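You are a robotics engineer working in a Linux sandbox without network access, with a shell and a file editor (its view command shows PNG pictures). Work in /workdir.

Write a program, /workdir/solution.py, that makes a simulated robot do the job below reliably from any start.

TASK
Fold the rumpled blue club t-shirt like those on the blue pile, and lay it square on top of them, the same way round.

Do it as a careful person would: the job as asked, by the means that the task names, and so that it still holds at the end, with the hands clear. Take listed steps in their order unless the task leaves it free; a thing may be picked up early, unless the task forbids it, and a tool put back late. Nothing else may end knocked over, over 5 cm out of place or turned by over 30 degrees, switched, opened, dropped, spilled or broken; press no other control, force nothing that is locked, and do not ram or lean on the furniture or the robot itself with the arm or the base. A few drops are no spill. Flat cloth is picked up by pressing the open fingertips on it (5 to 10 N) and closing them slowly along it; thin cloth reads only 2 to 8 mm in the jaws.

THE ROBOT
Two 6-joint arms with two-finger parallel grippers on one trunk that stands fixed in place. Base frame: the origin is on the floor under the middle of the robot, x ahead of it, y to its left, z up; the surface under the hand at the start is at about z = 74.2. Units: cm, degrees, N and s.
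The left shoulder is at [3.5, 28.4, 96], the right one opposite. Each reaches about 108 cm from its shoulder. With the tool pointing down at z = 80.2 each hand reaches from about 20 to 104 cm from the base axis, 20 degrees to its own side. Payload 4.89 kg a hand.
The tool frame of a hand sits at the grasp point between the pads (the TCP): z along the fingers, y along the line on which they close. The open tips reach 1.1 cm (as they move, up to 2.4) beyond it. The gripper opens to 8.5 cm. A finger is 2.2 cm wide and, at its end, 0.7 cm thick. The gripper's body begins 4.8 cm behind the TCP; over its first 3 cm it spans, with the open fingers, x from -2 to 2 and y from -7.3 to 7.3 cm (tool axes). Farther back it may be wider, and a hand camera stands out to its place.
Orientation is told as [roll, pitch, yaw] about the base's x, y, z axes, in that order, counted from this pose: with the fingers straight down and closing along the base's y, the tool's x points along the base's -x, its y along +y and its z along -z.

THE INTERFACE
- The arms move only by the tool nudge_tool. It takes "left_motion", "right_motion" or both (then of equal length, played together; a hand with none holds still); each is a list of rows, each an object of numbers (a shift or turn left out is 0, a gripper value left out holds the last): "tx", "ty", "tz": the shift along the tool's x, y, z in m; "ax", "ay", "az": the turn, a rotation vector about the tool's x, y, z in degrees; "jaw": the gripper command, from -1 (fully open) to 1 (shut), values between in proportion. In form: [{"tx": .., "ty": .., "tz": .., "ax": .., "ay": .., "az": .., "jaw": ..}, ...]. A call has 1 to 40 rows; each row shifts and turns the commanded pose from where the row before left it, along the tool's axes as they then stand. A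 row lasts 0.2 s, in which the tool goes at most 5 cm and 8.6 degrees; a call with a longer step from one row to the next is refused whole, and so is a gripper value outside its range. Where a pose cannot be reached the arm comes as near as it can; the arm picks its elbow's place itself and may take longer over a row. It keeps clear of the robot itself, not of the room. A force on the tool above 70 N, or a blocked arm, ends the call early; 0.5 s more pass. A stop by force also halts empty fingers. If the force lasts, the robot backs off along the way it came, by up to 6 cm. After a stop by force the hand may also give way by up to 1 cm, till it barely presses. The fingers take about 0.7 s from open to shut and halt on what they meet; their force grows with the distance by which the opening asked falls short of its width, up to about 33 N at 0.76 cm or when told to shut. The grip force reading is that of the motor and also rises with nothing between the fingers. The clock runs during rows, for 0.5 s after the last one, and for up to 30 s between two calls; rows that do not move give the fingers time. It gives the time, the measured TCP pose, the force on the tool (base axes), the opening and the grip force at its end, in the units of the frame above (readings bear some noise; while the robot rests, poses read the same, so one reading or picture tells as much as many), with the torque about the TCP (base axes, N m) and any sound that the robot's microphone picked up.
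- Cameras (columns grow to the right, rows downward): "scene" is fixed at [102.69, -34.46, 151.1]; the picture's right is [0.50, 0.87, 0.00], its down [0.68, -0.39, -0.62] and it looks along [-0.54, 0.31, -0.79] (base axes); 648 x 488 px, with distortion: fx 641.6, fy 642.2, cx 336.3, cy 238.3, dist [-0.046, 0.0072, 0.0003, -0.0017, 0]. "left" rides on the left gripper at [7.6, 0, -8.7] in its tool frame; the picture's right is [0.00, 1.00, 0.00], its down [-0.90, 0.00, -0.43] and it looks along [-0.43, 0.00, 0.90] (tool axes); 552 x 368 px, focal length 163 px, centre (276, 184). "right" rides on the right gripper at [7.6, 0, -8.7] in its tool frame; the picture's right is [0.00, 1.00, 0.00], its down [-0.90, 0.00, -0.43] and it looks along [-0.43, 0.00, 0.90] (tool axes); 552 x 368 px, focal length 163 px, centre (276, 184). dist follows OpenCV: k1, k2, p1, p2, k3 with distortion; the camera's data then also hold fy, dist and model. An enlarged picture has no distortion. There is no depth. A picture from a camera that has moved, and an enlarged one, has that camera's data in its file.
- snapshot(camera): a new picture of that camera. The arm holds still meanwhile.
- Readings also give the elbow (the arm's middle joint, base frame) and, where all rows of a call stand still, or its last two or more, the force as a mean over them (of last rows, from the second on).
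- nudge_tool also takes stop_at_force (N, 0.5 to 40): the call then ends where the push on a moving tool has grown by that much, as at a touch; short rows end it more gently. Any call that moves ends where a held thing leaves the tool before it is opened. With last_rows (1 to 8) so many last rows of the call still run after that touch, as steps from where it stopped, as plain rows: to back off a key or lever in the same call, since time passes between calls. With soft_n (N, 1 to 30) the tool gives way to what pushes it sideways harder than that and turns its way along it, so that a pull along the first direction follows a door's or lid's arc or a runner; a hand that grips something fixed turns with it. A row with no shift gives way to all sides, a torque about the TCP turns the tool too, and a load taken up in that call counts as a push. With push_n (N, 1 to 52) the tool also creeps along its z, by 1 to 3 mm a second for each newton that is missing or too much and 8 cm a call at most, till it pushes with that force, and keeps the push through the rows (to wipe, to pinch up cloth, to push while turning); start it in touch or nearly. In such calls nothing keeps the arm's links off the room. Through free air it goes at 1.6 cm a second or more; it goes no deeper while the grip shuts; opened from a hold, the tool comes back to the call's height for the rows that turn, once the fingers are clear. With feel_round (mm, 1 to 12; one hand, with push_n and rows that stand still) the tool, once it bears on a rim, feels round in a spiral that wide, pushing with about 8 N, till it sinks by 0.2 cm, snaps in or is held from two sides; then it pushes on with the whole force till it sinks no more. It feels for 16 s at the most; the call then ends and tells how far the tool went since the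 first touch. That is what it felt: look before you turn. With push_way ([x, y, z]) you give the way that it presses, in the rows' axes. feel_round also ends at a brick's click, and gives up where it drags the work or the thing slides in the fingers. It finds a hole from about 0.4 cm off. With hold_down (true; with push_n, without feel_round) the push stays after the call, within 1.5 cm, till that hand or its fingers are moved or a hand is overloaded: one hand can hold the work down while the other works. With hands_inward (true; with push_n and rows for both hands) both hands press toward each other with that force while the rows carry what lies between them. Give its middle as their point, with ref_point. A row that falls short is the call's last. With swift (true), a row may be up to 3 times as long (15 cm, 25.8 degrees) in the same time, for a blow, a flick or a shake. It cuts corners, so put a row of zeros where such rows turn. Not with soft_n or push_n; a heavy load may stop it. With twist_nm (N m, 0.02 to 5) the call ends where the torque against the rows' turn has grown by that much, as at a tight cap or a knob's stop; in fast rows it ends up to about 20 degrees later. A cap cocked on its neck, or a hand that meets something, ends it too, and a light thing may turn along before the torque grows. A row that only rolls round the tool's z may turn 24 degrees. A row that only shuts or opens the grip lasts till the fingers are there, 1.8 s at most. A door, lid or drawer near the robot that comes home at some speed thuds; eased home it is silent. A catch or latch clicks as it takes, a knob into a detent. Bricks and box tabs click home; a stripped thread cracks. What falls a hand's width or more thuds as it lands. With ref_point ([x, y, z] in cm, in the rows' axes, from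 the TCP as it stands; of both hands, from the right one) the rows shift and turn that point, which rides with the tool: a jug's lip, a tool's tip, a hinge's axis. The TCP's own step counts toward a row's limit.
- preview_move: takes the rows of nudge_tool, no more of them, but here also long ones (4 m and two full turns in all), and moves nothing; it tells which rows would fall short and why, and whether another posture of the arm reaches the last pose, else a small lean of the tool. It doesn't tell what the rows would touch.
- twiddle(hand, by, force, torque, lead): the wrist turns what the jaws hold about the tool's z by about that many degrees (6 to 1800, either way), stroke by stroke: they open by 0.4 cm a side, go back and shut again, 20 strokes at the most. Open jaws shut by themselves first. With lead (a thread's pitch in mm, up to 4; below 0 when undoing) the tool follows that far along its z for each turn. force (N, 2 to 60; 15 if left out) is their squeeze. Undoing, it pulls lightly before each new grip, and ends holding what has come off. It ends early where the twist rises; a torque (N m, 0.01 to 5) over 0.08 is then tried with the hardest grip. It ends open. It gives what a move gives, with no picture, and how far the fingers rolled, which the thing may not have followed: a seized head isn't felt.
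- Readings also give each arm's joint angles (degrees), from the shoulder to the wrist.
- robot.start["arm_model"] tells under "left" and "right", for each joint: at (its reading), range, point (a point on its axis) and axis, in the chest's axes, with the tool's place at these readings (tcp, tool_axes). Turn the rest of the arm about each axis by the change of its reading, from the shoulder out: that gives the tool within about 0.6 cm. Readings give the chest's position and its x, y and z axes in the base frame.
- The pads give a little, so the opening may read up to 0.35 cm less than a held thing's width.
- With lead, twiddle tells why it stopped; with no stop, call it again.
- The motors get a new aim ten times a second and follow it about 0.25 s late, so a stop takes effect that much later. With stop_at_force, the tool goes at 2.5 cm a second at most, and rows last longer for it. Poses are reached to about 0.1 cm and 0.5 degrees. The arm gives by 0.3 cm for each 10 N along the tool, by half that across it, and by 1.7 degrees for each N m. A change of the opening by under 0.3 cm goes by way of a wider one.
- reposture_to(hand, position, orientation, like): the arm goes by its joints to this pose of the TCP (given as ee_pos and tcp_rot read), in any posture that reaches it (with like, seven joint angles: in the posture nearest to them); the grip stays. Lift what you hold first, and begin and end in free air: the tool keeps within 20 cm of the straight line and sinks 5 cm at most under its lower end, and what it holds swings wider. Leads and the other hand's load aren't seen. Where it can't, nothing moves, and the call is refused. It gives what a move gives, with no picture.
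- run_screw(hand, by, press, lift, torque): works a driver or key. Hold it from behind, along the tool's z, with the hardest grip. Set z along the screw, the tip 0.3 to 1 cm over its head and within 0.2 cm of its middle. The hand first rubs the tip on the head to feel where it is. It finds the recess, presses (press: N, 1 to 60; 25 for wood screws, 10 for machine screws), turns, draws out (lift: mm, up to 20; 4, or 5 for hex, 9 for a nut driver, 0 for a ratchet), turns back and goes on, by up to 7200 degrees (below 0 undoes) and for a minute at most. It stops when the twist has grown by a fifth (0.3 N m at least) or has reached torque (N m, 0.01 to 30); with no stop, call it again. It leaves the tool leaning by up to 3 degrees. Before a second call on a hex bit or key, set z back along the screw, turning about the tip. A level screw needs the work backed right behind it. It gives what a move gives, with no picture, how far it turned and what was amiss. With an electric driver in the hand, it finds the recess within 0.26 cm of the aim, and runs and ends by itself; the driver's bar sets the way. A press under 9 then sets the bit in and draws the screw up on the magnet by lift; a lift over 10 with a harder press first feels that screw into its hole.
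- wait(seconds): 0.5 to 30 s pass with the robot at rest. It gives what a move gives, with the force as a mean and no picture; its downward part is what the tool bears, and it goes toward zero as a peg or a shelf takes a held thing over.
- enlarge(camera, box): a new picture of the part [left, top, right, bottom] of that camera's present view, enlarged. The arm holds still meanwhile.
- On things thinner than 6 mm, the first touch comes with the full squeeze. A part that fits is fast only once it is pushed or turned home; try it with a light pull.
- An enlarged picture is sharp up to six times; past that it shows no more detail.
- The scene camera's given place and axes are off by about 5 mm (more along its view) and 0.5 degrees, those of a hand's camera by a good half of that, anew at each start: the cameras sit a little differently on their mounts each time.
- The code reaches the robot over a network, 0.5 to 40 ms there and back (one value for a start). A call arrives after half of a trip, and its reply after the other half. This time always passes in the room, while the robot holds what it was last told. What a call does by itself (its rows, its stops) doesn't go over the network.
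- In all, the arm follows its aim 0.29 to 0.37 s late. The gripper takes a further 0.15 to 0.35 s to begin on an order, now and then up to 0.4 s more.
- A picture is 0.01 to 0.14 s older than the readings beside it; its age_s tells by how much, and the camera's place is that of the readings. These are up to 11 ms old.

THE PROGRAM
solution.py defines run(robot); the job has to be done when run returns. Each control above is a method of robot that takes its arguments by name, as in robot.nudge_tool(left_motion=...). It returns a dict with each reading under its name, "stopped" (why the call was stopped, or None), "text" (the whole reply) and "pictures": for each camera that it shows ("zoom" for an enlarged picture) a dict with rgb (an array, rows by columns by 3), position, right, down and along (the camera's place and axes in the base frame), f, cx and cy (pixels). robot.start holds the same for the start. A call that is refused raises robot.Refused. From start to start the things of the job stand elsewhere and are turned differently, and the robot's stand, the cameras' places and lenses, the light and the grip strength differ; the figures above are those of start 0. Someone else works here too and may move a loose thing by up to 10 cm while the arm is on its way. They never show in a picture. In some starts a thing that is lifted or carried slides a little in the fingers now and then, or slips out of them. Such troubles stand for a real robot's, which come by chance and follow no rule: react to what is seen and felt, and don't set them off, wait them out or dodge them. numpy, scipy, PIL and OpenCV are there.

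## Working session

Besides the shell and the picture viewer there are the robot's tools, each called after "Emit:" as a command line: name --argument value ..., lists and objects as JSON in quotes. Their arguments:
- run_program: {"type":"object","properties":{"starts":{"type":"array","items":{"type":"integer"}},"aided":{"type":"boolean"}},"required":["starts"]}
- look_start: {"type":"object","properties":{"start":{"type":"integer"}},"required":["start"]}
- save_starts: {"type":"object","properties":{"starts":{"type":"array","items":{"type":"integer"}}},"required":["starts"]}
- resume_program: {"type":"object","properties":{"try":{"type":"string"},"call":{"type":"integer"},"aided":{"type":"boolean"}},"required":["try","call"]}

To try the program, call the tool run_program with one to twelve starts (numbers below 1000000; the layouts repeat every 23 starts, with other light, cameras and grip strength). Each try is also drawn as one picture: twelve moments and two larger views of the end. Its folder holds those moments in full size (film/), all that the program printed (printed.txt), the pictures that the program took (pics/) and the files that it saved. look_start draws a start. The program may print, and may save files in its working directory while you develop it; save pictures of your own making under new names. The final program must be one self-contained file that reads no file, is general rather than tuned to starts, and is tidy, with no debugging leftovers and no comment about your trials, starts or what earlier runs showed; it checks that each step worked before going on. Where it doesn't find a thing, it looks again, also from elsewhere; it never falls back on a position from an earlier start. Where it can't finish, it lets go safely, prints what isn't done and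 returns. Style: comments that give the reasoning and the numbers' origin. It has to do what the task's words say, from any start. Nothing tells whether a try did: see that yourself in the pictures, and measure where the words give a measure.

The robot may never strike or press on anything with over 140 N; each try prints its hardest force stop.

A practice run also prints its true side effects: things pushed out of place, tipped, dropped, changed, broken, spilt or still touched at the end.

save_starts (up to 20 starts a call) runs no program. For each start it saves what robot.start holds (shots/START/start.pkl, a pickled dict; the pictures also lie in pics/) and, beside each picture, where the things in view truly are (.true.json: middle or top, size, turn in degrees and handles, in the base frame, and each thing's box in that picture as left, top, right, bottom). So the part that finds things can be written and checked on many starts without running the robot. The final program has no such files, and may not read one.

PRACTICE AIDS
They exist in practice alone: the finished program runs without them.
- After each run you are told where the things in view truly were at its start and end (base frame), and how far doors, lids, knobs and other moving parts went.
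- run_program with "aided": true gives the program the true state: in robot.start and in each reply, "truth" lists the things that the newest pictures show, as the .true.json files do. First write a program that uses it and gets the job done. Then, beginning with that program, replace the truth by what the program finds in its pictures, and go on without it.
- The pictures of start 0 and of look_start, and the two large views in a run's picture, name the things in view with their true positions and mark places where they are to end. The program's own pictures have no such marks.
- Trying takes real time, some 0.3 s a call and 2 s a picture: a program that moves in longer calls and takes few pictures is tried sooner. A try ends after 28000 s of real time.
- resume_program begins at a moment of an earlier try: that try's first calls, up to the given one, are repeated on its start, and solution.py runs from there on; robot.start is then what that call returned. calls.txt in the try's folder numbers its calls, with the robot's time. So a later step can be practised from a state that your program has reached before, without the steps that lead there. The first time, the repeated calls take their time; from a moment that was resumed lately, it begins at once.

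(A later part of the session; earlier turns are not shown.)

View /workdir/dev/m.png

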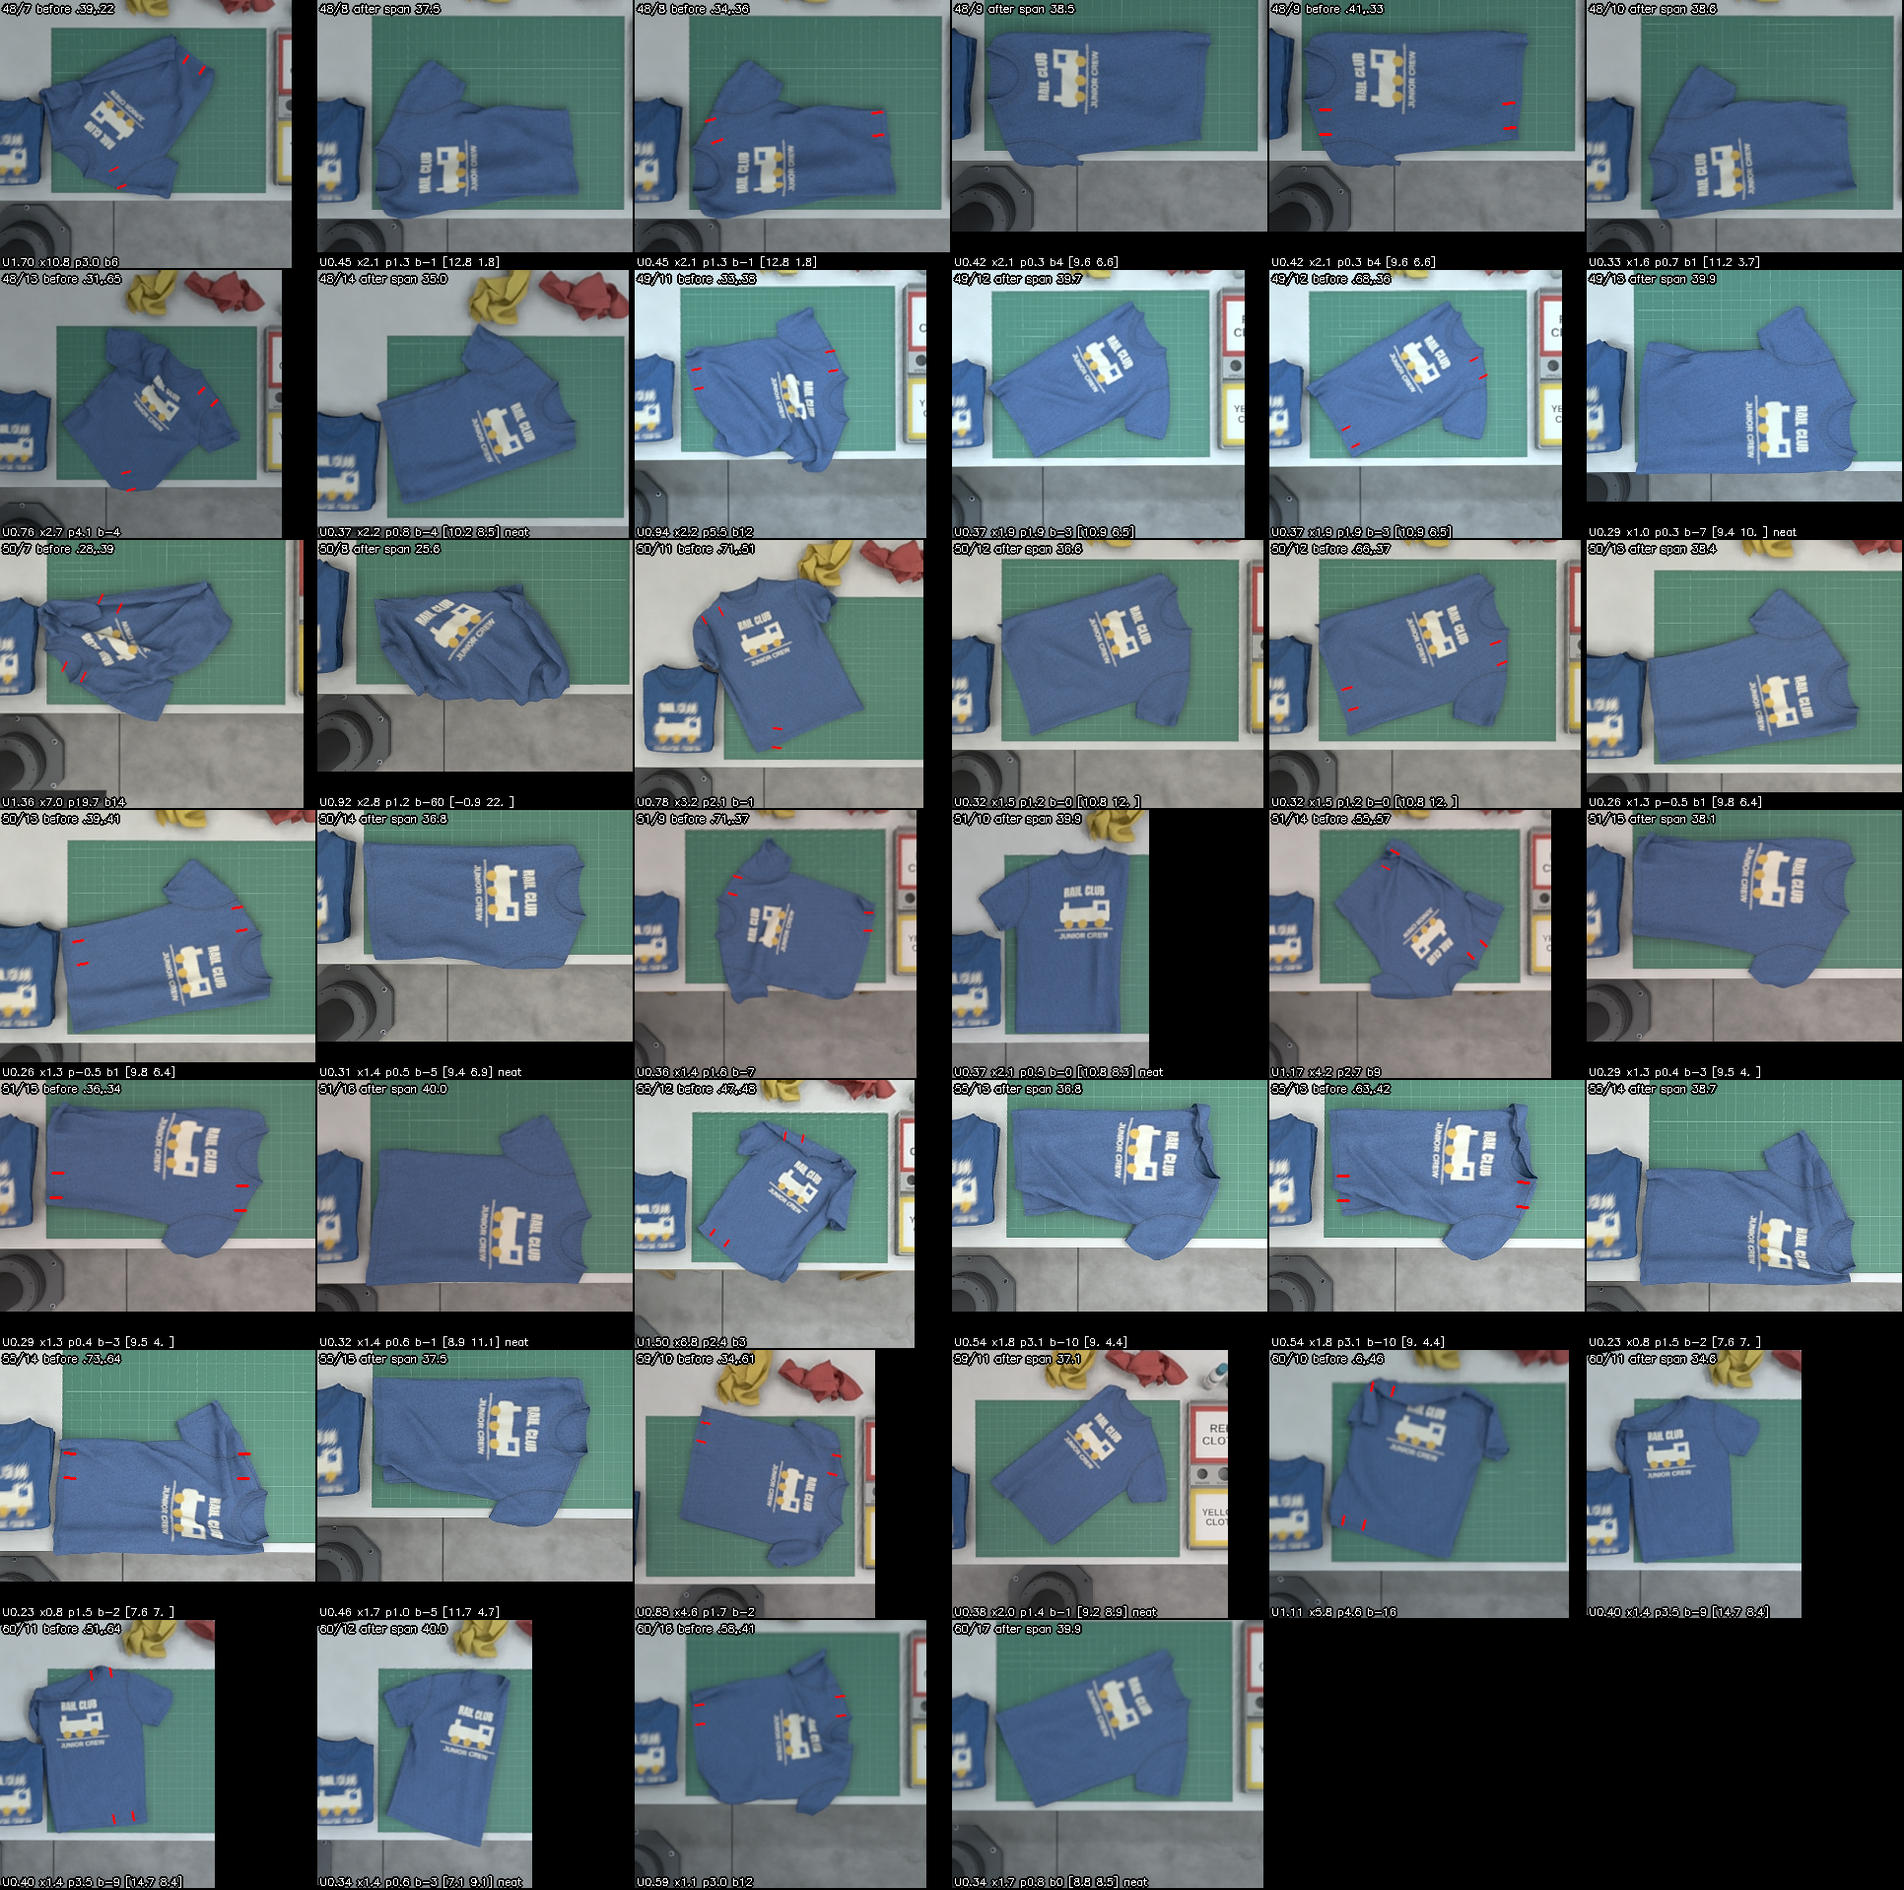

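```bash
cd /workdir; python3 dev/seq.py 016 320 tuck 6 47 48 49 50 51 58 59 60 102
```

```text
(no output)
```

View /workdir/dev/m.png

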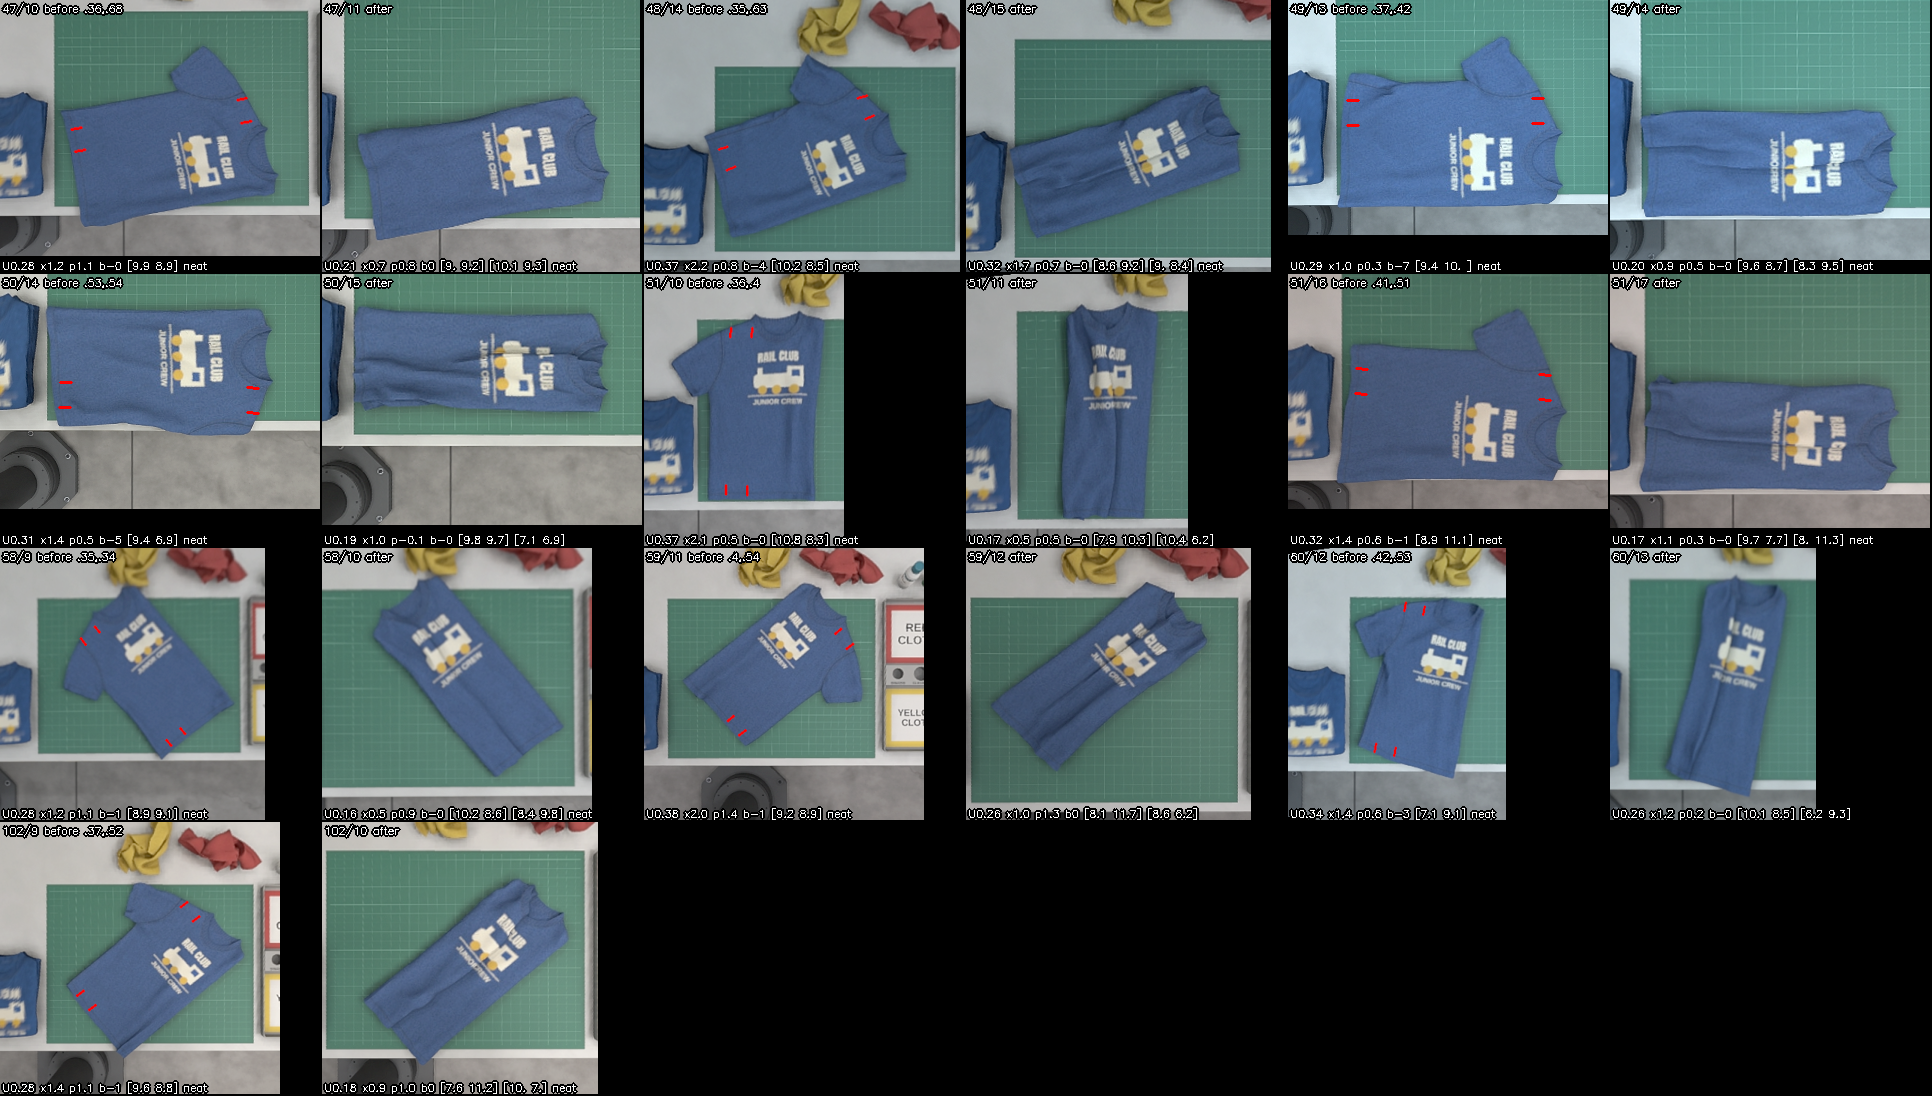

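```bash
cd /workdir; python3 dev/all.py 016 270 7 59 60 49:5-11 47:5-10 ; grep -B4 -A3 "MISHAP" runs/016_start59/log.txt | grep -v option | cut -c1-420
```

```text
   [  80.1 real   451] n=22    | l [30.8, -6.4, 84.1, -145.9, -0.1, 0.1] err 0.3 F [0.3, -0.3, 1.0] w3.77 g0.1 | r [10.9, -20.2, 84.2, -145.8, -0.2, 0.1] err 0.2 F [-0.5, -1.0, 0.2] w3.79 g0.0
   [  81.6 real   459] n=4    | l [30.9, -6.5, 74.9, -145.8, -0.1, 0.1] err 0.1 F [0.1, -0.2, 0.6] w3.77 g0.1 | r [11.1, -20.1, 74.9, -145.7, -0.2, 0.1] err 0.1 F [0.3, 0.1, 0.2] w3.79 g0.2
   [  89.4 real   560] n=7 {'push_n': 8.0}   | l [31.1, -6.5, 74.7, -145.6, 0.1, -0.5] err 0.2 F [1.4, -2.1, 8.1] w0.11 g0.8 | r [11.2, -20.1, 74.4, -145.4, 0.3, -0.6] err 0.4 F [1.8, -1.3, 7.8] w0.41 g9.6
   [  90.5 real   572] n=2    | l [31.0, -6.3, 75.8, -145.6, -0.3, 0.4] err 0.4 F [0.6, 0.1, -0.5] w0.05 g0.1 | r [10.9, -20.0, 75.8, -146.0, 0.0, 0.1] err 0.4 F [0.4, 0.2, -0.2] w0.37 g7.8
MISHAP nothing in the left hand
   [  92.8 real   589] n=5    | l [31.0, -6.4, 83.8, -145.6, -0.2, 0.5] err 0.0 F [-0.0, 0.2, 0.5] w3.56 g0.2 | r [11.0, -20.0, 83.8, -130.6, 0.1, 0.2] err 0.1 F [0.6, -0.4, 0.5] w3.49 g0.0
   [  97.6 real   591] n=21    | l [0.6, 47.4, 108.0, 0.3, -0.1, -0.2] err 0.1 F [0.1, 0.8, -0.7] w3.56 g0.0 | r [31.9, -30.4, 106.7, 0.1, -4.2, -0.0] err 0.1 F [-0.5, 0.7, -0.7] w3.49 g0.1
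view 8 eye [25.1, -30.4, 118.2]
--
STEP ends left [35.4, -15.4, 74.2, -104.2, -0.0, -0.0] right [25.0, -56.3, 74.2, -104.2, -0.0, -0.0]
   [ 257.3 real  1776] n=16    | l [35.4, -15.0, 84.2, -104.2, -0.4, 0.1] err 0.3 F [0.5, 0.8, 0.1] w3.9 g0.0 | r [25.0, -56.3, 84.3, -104.1, 0.2, -0.1] err 0.1 F [0.2, 1.0, 0.1] w3.83 g0.0
   [ 260.6 real  1794] n=4    | l [35.5, -15.6, 74.7, -104.2, 0.2, -0.1] err 0.3 F [0.3, 0.6, -0.5] w3.9 g0.1 | r [25.6, -56.4, 75.9, -104.4, 1.6, -0.6] err 1.2 F [5.1, -0.3, 21.9] w4.0 g6.3
   [ 261.8 real  1801] n=7 {'push_n': 8.0} stopped in row 4 (right hand): the held thing left the tool; the commanded pose is now the  | l [35.4, -15.6, 74.3, -104.2, 0.1, -0.2] err 0.6 F [0.0, -0.4, 2.3] w3.9 g0.6 | r [25.3, -56.4, 76.0, -104.5, 1.2, -0.4] err 1.2 F [-1.6, 0.2, 1.8] w3.76 g0.1
MISHAP stopped in row 4 (right hand): the held thing left the tool; the commanded pose is now the measured one
   [ 264.3 real  1812] n=4    | l [35.4, -15.6, 82.2, -104.2, 0.3, -0.3] err 0.1 F [-0.0, 0.8, 0.1] w3.47 g0.0 | r [25.4, -56.4, 83.9, -104.5, 1.1, -0.4] err 0.1 F [0.5, 0.6, -0.2] w3.51 g0.0
   [ 268.5 real  1814] n=17    | l [0.8, 47.5, 108.3, 0.3, 0.1, -0.2] err 0.4 F [-0.1, -0.1, 0.6] w3.47 g0.1 | r [34.2, -35.8, 99.0, 0.2, -4.0, -0.1] err 0.1 F [-0.6, 0.1, -0.4] w3.51 g0.0
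view 14 eye [27.3, -35.8, 110.5]
--
STEP ends left [35.7, -15.5, 74.2, -104.8, -0.0, -0.0] right [24.9, -56.4, 74.2, -104.8, -0.0, -0.0]
   [ 272.7 real  1817] n=16    | l [35.4, -15.5, 83.6, -104.8, -0.3, 0.3] err 0.7 F [-0.7, -1.1, -1.1] w3.91 g0.0 | r [24.7, -56.4, 84.1, -105.1, -0.1, 0.4] err 0.2 F [-0.4, 0.2, 0.0] w3.79 g0.0
   [ 274.8 real  1826] n=4    | l [35.6, -15.4, 74.9, -104.8, 0.3, -0.1] err 0.2 F [-0.8, -0.1, -0.7] w3.91 g0.0 | r [25.5, -56.6, 75.8, -104.4, 1.6, -0.9] err 1.2 F [6.9, -1.3, 21.7] w3.96 g6.7
   [ 276.0 real  1832] n=7 {'push_n': 8.0} stopped in row 4 (right hand): the held thing left the tool; the commanded pose is now the  | l [35.7, -15.5, 74.3, -104.8, 0.2, -0.1] err 0.5 F [0.5, -0.6, 1.4] w3.91 g0.3 | r [25.2, -56.5, 76.0, -104.4, 1.3, -1.0] err 1.2 F [-1.7, 0.4, 2.3] w3.73 g0.0
MISHAP stopped in row 4 (right hand): the held thing left the tool; the commanded pose is now the measured one
   [ 282.9 real  1870] n=4    | l [35.6, -15.4, 82.4, -104.8, 0.3, -0.1] err 0.2 F [1.1, 0.0, -0.8] w3.46 g0.1 | r [25.3, -56.6, 83.9, -104.4, 1.2, -0.8] err 0.2 F [0.6, -0.2, 0.3] w3.54 g0.0
   [ 287.2 real  1872] n=17    | l [0.5, 47.4, 107.9, 0.4, -0.2, 0.1] err 0.2 F [1.1, -0.4, 0.4] w3.46 g0.0 | r [34.0, -35.8, 99.3, -0.1, -4.0, -0.2] err 0.1 F [-0.4, -0.2, 0.5] w3.54 g0.1
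view 15 eye [27.2, -35.8, 110.9]
```

View /workdir/dev/m.png

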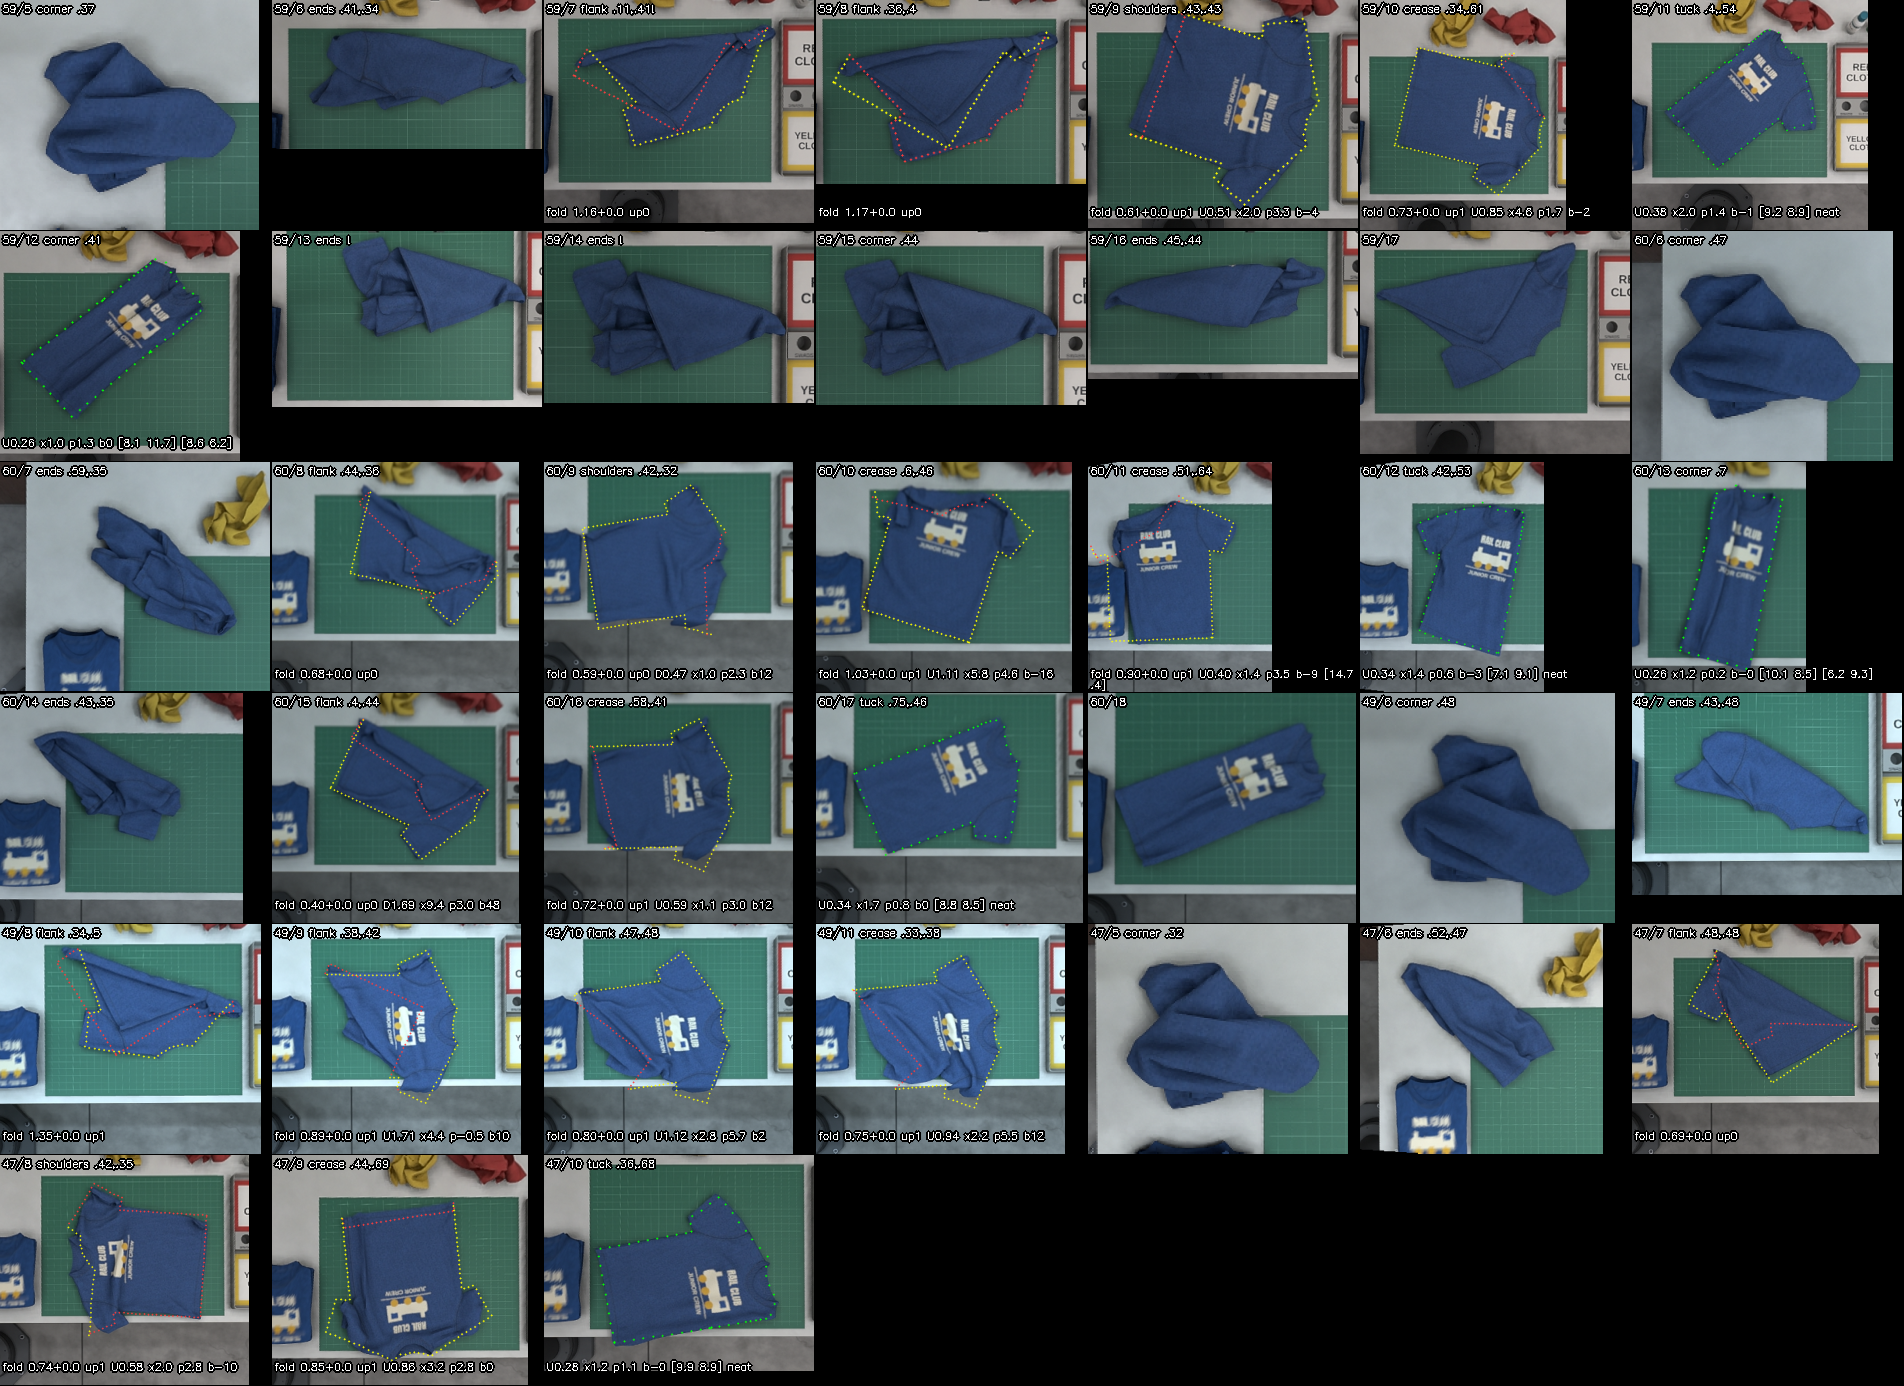

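```bash
cd /workdir && wc -l src/*.py && cat src/a_head.py src/f_holds.py
```

```text
   68 src/a_head.py
  347 src/b_arms.py
  148 src/c_eyes.py
  347 src/d_shirt.py
   17 src/dev_hooks.py
  144 src/e_bench.py
  310 src/f_holds.py
   80 src/g_hands.py
  408 src/z_job.py
 1869 total
"""Fold the rumpled club t-shirt and lay it square on the blue pile.

Units are cm, degrees and N.
"""
import collections
import functools
import itertools

import cv2
import numpy as np
from scipy import ndimage, optimize
from scipy.spatial.transform import Rotation

HANDS = ("left", "right")
TABLE = 74.2                # height of the mat, as the task gives it
PILE_TOP = TABLE + 4.0      # two folded shirts of 2 cm each


def vec(*numbers):
    return np.array(numbers, float)


def unit(v):
    return v / max(np.linalg.norm(v), 1e-9)


def heading(degrees):
    a = np.radians(degrees)
    return np.stack([np.cos(a), np.sin(a)], -1)


def bearing(v):
    return np.degrees(np.arctan2(v[..., 1], v[..., 0]))


def wrap(degrees):
    return (degrees + 180) % 360 - 180


def across(v):
    """The vector turned a quarter turn to the left."""
    return np.stack([-v[..., 1], v[..., 0]], -1)


def turned(points, degrees):
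    c, s = heading(degrees)
    return points @ np.array([[c, s], [-s, c]])


def length(v):
    return np.linalg.norm(v, axis=-1)


def at_height(points, z):
    return np.concatenate([points, np.full(points.shape[:-1] + (1,), z)], -1)


def grid(*axes):
    """All combinations of the given values, one to a row."""
    return np.stack(np.meshgrid(*axes, indexing="ij"), -1).reshape(-1, len(axes)).astype(float)


class Mishap(Exception):
    """A step did not go as planned; the shirt has to be looked at again."""


class Stuck(Exception):
    """The job cannot go on."""
# ---------------------------------------------------------------- where to hold
# Costs are on one scale throughout: 1 is a slant of 20 degrees, 10 is hardly worth trying.

CARRY_REACH = 103.0         # from the first joint's axis, with the tool slanted outwards
LEAST_REACH = 34.0
STRICT, LOOSE = 5.0, 1.5    # cost of jaws that close along the hands' line, not across it


def askew_cost(degrees, strictness):
    return strictness * (np.abs((degrees + 90) % 180 - 90) / 90) ** 1.5


def pinch_poses(arm, point, line, strictness):
    """Poses that pinch at the point, and their costs. The tool slants only across the jaws,
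    so that both fingertips bear."""
    turn, lean = grid(np.arange(-180, 180, 15), np.arange(-40, 41, 5)).T
    yaw = bearing(line) + turn
    way, slant = heading(yaw), np.radians(lean)[:, None]
    # A slanted fingertip, 2.2 cm wide, touches with its trailing edge.
    place = point + way * 0.7 * np.tanh(4 * slant)
    height = arm.ground(point) + 1.1 * np.abs(np.sin(slant))
    poses = arm.unwound(np.c_[place, height, yaw, way * lean[:, None]])
    costs = askew_cost(turn, strictness) + (lean / 20) ** 2
    good = arm.fits(poses) & arm.fits(raised(poses, 2))
    return poses[good], costs[good]


def choose_grips(rig, points, line, strictness, goals):
    """Pinch poses by hand (or None) and their cost. `goals` tells for each hand where it will
    set the cloth down and how far it will have turned by then, which its wrist must allow."""
    options = {}
    for hand, point in points.items():
        arm = rig.arms[hand]
        poses, costs = pinch_poses(arm, point, line, strictness)
        end, turn = goals[hand]
        down = np.tile(arm.rough(end[None], TABLE + 6), (len(poses), 1))
        roll = poses[:, 3] + turn - down[:, 3]
        down[:, 3] += roll
        if len(poses):
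            costs = costs + (roll / 150) ** 4 + 4 * ~arm.fits(down) + 4 * (np.abs(roll) > 155)
        options[hand] = poses, costs
    return rig.best_pair(options)


# Points of the pattern to pinch, about 2 cm within its edges.
CUFF, CORNER, SHOULDER = vec(9.8, 20.0), vec(-20.2, 13.7), vec(17.0, 11.0)
HALFWAY = NECK - PACK[0]                    # where the pile's shirts are folded across
# A tucked flap swings until its weight hangs beneath the pinch, so the strip is lifted this far
# within its creases.
INSET = 4.2
# How deep the cloth hangs: from one corner, two opposite ones, a flank, the shoulders and a
# crease line.
CONE, DIAGONAL, FROM_FLANK, FROM_SHOULDERS, FROM_CREASE = 46.0, 31.0, 38.0, 39.0, 31.0
ENDS_SPAN = 48.0
ARC = [(4, 6), (9, 11), (12.5, 12.5), (7.5, 8.5), (4.5, 4), (1.9, 1.2)]   # inwards, up


def flank_hold(side):
    return np.array([CUFF, CORNER]) * [1, side]


def shoulder_hold():
    return SHOULDER * [[1, 1], [1, -1]]


def crease_hold(side):
    return np.array([(17.6, CREASE), (HEM + 2, CREASE)]) * [1, side]


def end_hold(end):
    return np.array([(17.6 if end > 0 else HEM + 2, side * (CREASE - 2.5)) for side in (1, -1)])


def hanging(left, right):
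    """For the shirt held at these two points of the pattern: a function that gives other
    points as (how far below the hands' line, how far towards the left hand), and the `sense`
    of the lays that leave it face up."""
    middle, line = (left + right) / 2, unit(left - right)
    hang = lambda points: np.stack([np.abs((points - middle) @ across(line)),
                                    (points - middle) @ line], -1)
    return hang, np.sign(across(line) @ -middle)


class Lays:
    """Ways to trail a hanging cloth onto the table: where the hands' middle ends, in which
    direction they move, and what that costs. With `sense` 1 the left hand is on the left of
    that direction. Cloth is given as (how far behind the hands, how far towards the left one)."""

    def __init__(self, ends, ways, sense, costs):
        self.ends, self.ways, self.sense, self.costs = ends, ways, sense, costs
        self.lines = sense * across(ways)

    def place(self, points):
        points = np.atleast_2d(points)
        return (self.ends[..., None, :] - points[:, :1] * self.ways[..., None, :]
                + points[:, 1:] * self.lines[..., None, :])

    def some(self, which):
        return Lays(self.ends[which], self.ways[which], self.sense, self.costs[which])

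    def charged(self, cost):
        """With a further cost, and without those that are then far dearer than the best."""
        costs = self.costs + cost(self)
        return Lays(self.ends, self.ways, self.sense, costs).some(costs < costs.min() + 25)

    def best_by_direction(self):
        order = np.argsort(self.costs)
        return self.some(order[np.unique(bearing(self.ways[order]).round(), return_index=True)[1]])

    def before(self, back):
        """Where the hands' middle is this far from the end. Before the table's front edge the
        cloth hangs free, so they need go no farther."""
        return np.maximum(self.ends - back * self.ways, [-RIM - 2, -np.inf])

    def stations(self, depth, turn, span):
        """Forward as fast as down, so that the cloth neither piles up nor slides, and a few
        centimetres farther to pull it straight."""
        return [(self.before(back), TABLE + height, turn, span)
                for back, height in ((depth + 5, depth + 7), (depth + 4, depth + 2), (8, 6), (0, 1.2))]


class Planner:
    """Where to lay the shirt down so that both hands can do all the steps that follow. The
    shoulders are 84 cm apart and the mat lies off to one side, so such places are scarce."""

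    def __init__(self, bench):
        self.bench, self.rig = bench, bench.rig
        self.left = bearing(self.rig.turn[:, 1])

    def turn(self, start, end):
        """From one direction of the hands' line to another, without crossing the arms."""
        return wrap(bearing(end) - self.left) - wrap(bearing(start) - self.left)

    def turn_cost(self, start, end):
        turn = np.abs(self.turn(start, end))
        return turn / 90 + np.maximum(turn - 100, 0) / 5

    def reach(self, hand, points, z):
        """Mild when the arm is stretched, steep when the points are too far or too near."""
        arm = self.rig.arms[hand]
        far = arm.stretch(points, z)
        return ((np.maximum(far - 93, 0) / 10) ** 2 + np.maximum(far - CARRY_REACH, 0) ** 2
                + np.maximum(LEAST_REACH - arm.distance(points), 0) ** 2)

    def crowding(self, left, right, z):
        """For the arms' being close; slanting the tools apart wins about 5 cm."""
        poses = [self.rig.arms[h].rough(points, z) for h, points in zip(HANDS, (left, right))]
        crossed = np.abs(wrap(bearing(left - right) - self.left))
        return ((np.maximum(APART - self.rig.gap(*poses), 0) / 2) ** 2
                + (np.maximum(crossed - 90, 0) / 8) ** 2)

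    def pinch(self, hand, points, lines, strictness):
        """An estimate of the cost that pinch_poses finds. The upright tool reaches 89 cm, and
        each degree of outward slant adds 0.42 cm."""
        arm = self.rig.arms[hand]
        askew = np.arange(0, 91, 15)[:, None]
        off = np.abs(wrap(2 * (bearing(points - arm.root[:2]) - bearing(lines)))) / 2
        gain = 0.42 * np.cos(np.radians(np.maximum(off - askew, 0))) + 0.01
        lean = np.maximum(arm.distance(points) - 89, 0) / gain
        costs = askew_cost(askew, strictness) + (lean / 20) ** 2 + np.maximum(lean - 33, 0) ** 2 / 8
        return (costs.min(0) + np.maximum(LEAST_REACH - arm.distance(points), 0) ** 2
                + np.maximum(2 - points[:, 0], 0) ** 2)

    def pair(self, points, strictness):
        """For pinching each pair of points, the first with the left hand."""
        left, right = points[:, 0], points[:, 1]
        costs = sum(self.pinch(h, p, left - right, strictness) for h, p in zip(HANDS, (left, right)))
        likely = costs < 30
        if likely.any():
            costs[likely] += self.crowding(left[likely], right[likely], TABLE)
        return costs

    def spill(self, points):
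        """For cloth outside the free room, or so near the pile that it may land on it. A little
        may hang over the front edge."""
        overhang = np.maximum(-RIM - points[..., 0], 0)
        trespass = self.bench.trespass(np.maximum(points, [0, -np.inf]))
        close = np.clip(4 - self.bench.off_pile(points).min(-1), 0, 4)
        return (np.mean(4 * trespass ** 2 + 0.25 * overhang ** 2, -1) + trespass.max(-1) ** 2
                + 0.2 * close ** 2)

    def lays(self, hands, sense, outline, depth, later):
        """The best lay in each direction, for hands that hold the cloth at these places."""
        options = grid(np.arange(0, 56, 1.5), np.arange(-54, 20, 1.5), np.arange(0, 360, 10))
        lays = Lays(options[:, :2], heading(options[:, 2]), sense, np.zeros(len(options)))
        at = lambda lays, hand, back: lays.before(back) + hands[hand] * lays.lines
        for hand in hands:
            lays = lays.charged(lambda lays: (
                self.reach(hand, at(lays, hand, 0), TABLE) + self.bench.trespass(at(lays, hand, 0)) ** 2
                + 0.1 * self.reach(hand, at(lays, hand, depth), TABLE + depth)))
        lays = lays.charged(lambda lays: self.spill(lays.place(outline)))
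        if len(hands) == 2:
            for back, weight in ((0, 1), (depth / 2, 0.5), (depth, 0.25)):
                lays = lays.charged(lambda lays: weight * self.crowding(
                    at(lays, "left", back), at(lays, "right", back), TABLE + back))
        return lays.charged(later).best_by_direction()

    def then(self, points, strictness, lays):
        """For pinching these pairs of points and going on to the best of those lays."""
        lines = (points[:, 0] - points[:, 1])[:, None]
        return self.pair(points, strictness) + np.min(lays.costs + self.turn_cost(lines, lays.lines), 1)

    def halving(self, place, shift=0):
        """For lifting a strip by its middle and turning it to the pile; `place` tells where
        points of the pattern lie, and the strip is first drawn `shift` towards its collar."""
        points = place(np.array([(HALFWAY + shift, side * (CREASE - INSET + 0.5)) for side in (1, -1)]))
        cramped = np.maximum(5 - self.bench.off_pile(points), 0)
        return (self.pair(points, STRICT) + np.sum(cramped ** 2, 1)
                + self.turn_cost(points[:, 0] - points[:, 1], across(heading(self.bench.pile.angle))))

    def drawing(self, place):
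        """For first drawing the strip lengthwise by one end, if need be over the pile, to bring
        its middle within reach: costs by (shift, order of the hands)."""
        costs = {}
        for end, order in itertools.product((1, -1), repeat=2):
            hold = end_hold(end)[::order]
            first = 6 + self.pair(place(hold), LOOSE)
            for shift in end * np.arange(8, 21, 3) if first.min() < 30 else ():
                ends = place(hold + [shift, 0])
                stray = np.minimum(self.bench.trespass(ends), np.maximum(self.bench.off_pile(ends), 0))
                costs[shift, order] = (first + self.halving(place, shift) + np.sum(stray ** 2, 1)
                                       + sum(self.reach(h, ends[:, k], TABLE) for k, h in enumerate(HANDS)))
        return costs

    @functools.cache
    def crease_lays(self, side, order):
        """For the shirt held by a crease line: the other side is tucked next, and then the
        strip is halved. With `order` 1 the left hand has the collar's end."""
        held = crease_hold(side)[::order]
        hang, sense = hanging(*held)

        def later(lays):
            place = lambda points: lays.place(hang(points))
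            other, top = place(crease_hold(-side)), place(crease_hold(-side) + [0, side * 12])
            costs = np.min([self.pair(other[:, ::k], STRICT) + 0.3 * sum(
                self.reach(h, top[:, ::k][:, i], TABLE) for i, h in enumerate(HANDS)) for k in (1, -1)], 0)
            direct = self.halving(place)
            if (lays.costs + costs + direct).min() < 12:
                return costs + direct
            return costs + np.min([direct, *self.drawing(place).values()], 0)

        return self.pair_lays(held, sense, FROM_CREASE, later)

    def creasing(self, place):
        """For taking either crease line of a face-up shirt, and all that follows."""
        return np.min([self.then(place(crease_hold(s)[::k]), STRICT, self.crease_lays(s, k))
                       for s, k in itertools.product((1, -1), repeat=2)], 0)

    @functools.cache
    def shoulder_lays(self, order):
        """For laying the shirt face up by its shoulders."""
        held = shoulder_hold()[::order]
        hang, sense = hanging(*held)
        return self.pair_lays(held, sense, FROM_SHOULDERS,
                              lambda lays: self.creasing(lambda points: lays.place(hang(points))))

    @functools.cache
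    def flank_lays(self, side, order, face_up):
        """For the shirt held by a flank. Face up, a crease line is taken next, or else the
        shoulders; face down, the shoulders or a flank."""
        held = flank_hold(side)[::order]
        hang, sense = hanging(*held)

        def later(lays):
            place = lambda points: lays.place(hang(points))
            shoulders = 4 + np.min([self.then(place(shoulder_hold()[::k]), STRICT, self.shoulder_lays(k))
                                    for k in (1, -1)], 0)
            if face_up:
                crease = self.creasing(place)
                return crease + 0.25 * np.clip(shoulders - crease, 0, 15)
            return np.min([shoulders, *(
                10 + self.then(place(flank_hold(s)[::k]), LOOSE, self.flank_lays(s, k, True))
                for s, k in itertools.product((1, -1), repeat=2))], 0)

        return self.pair_lays(held, sense if face_up else -sense, FROM_FLANK, later)

    def pair_lays(self, held, sense, depth, later):
        span = length(held[0] - held[1])
        return self.lays(dict(left=span / 2, right=-span / 2), sense,
                         hanging(*held)[0](PATTERN.edge[::5]), depth, later)

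    @functools.cache
    def ends_lays(self, sense):
        """For the shirt held by two opposite corners. One of them and a corner that hangs
        down are taken next."""
        half = ENDS_SPAN / 2
        outline = np.array([(depth, side * (half + 1 - depth / 4))
                            for depth in range(0, 33, 8) for side in (-1, 1)])
        holds = [np.array([(1, half), (26, 5)]), np.array([(26, -5), (1, -half)])]

        def later(lays):
            costs = np.minimum([self.pair(lays.place(hold), LOOSE) for hold in holds], 15)
            return 0.5 * (costs.min(0) + costs.mean(0))

        return self.lays(dict(left=half, right=-half), sense, outline, DIAGONAL, later)

    @functools.cache
    def cone_lays(self, hand):
        """For the shirt held by one corner: a cone about 22 cm wide, whose ends are taken next."""
        cone = np.array([(depth, side * (2 + depth / 5)) for depth in range(0, 49, 8) for side in (-1, 1)])

        def later(lays):
            holds = [lays.place([(1, 0), (CONE - 1, side)]) for side in (-7, 7)]
            costs = np.min([sum(self.pair(hold[:, ::k], LOOSE) / 2 for hold in holds)
                            + self.turn_cost(k * lays.ways, heading(self.left)) for k in (1, -1)], 0)
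            # Should it slip from that one hand, it is to fall on the table.
            nearest = np.minimum(lays.ends, lays.ends - (CONE + 5) * lays.ways)[:, 0]
            return costs + np.maximum(6 - nearest, 0)

        return self.lays({hand: 0}, 1, cone, CONE, later)
```

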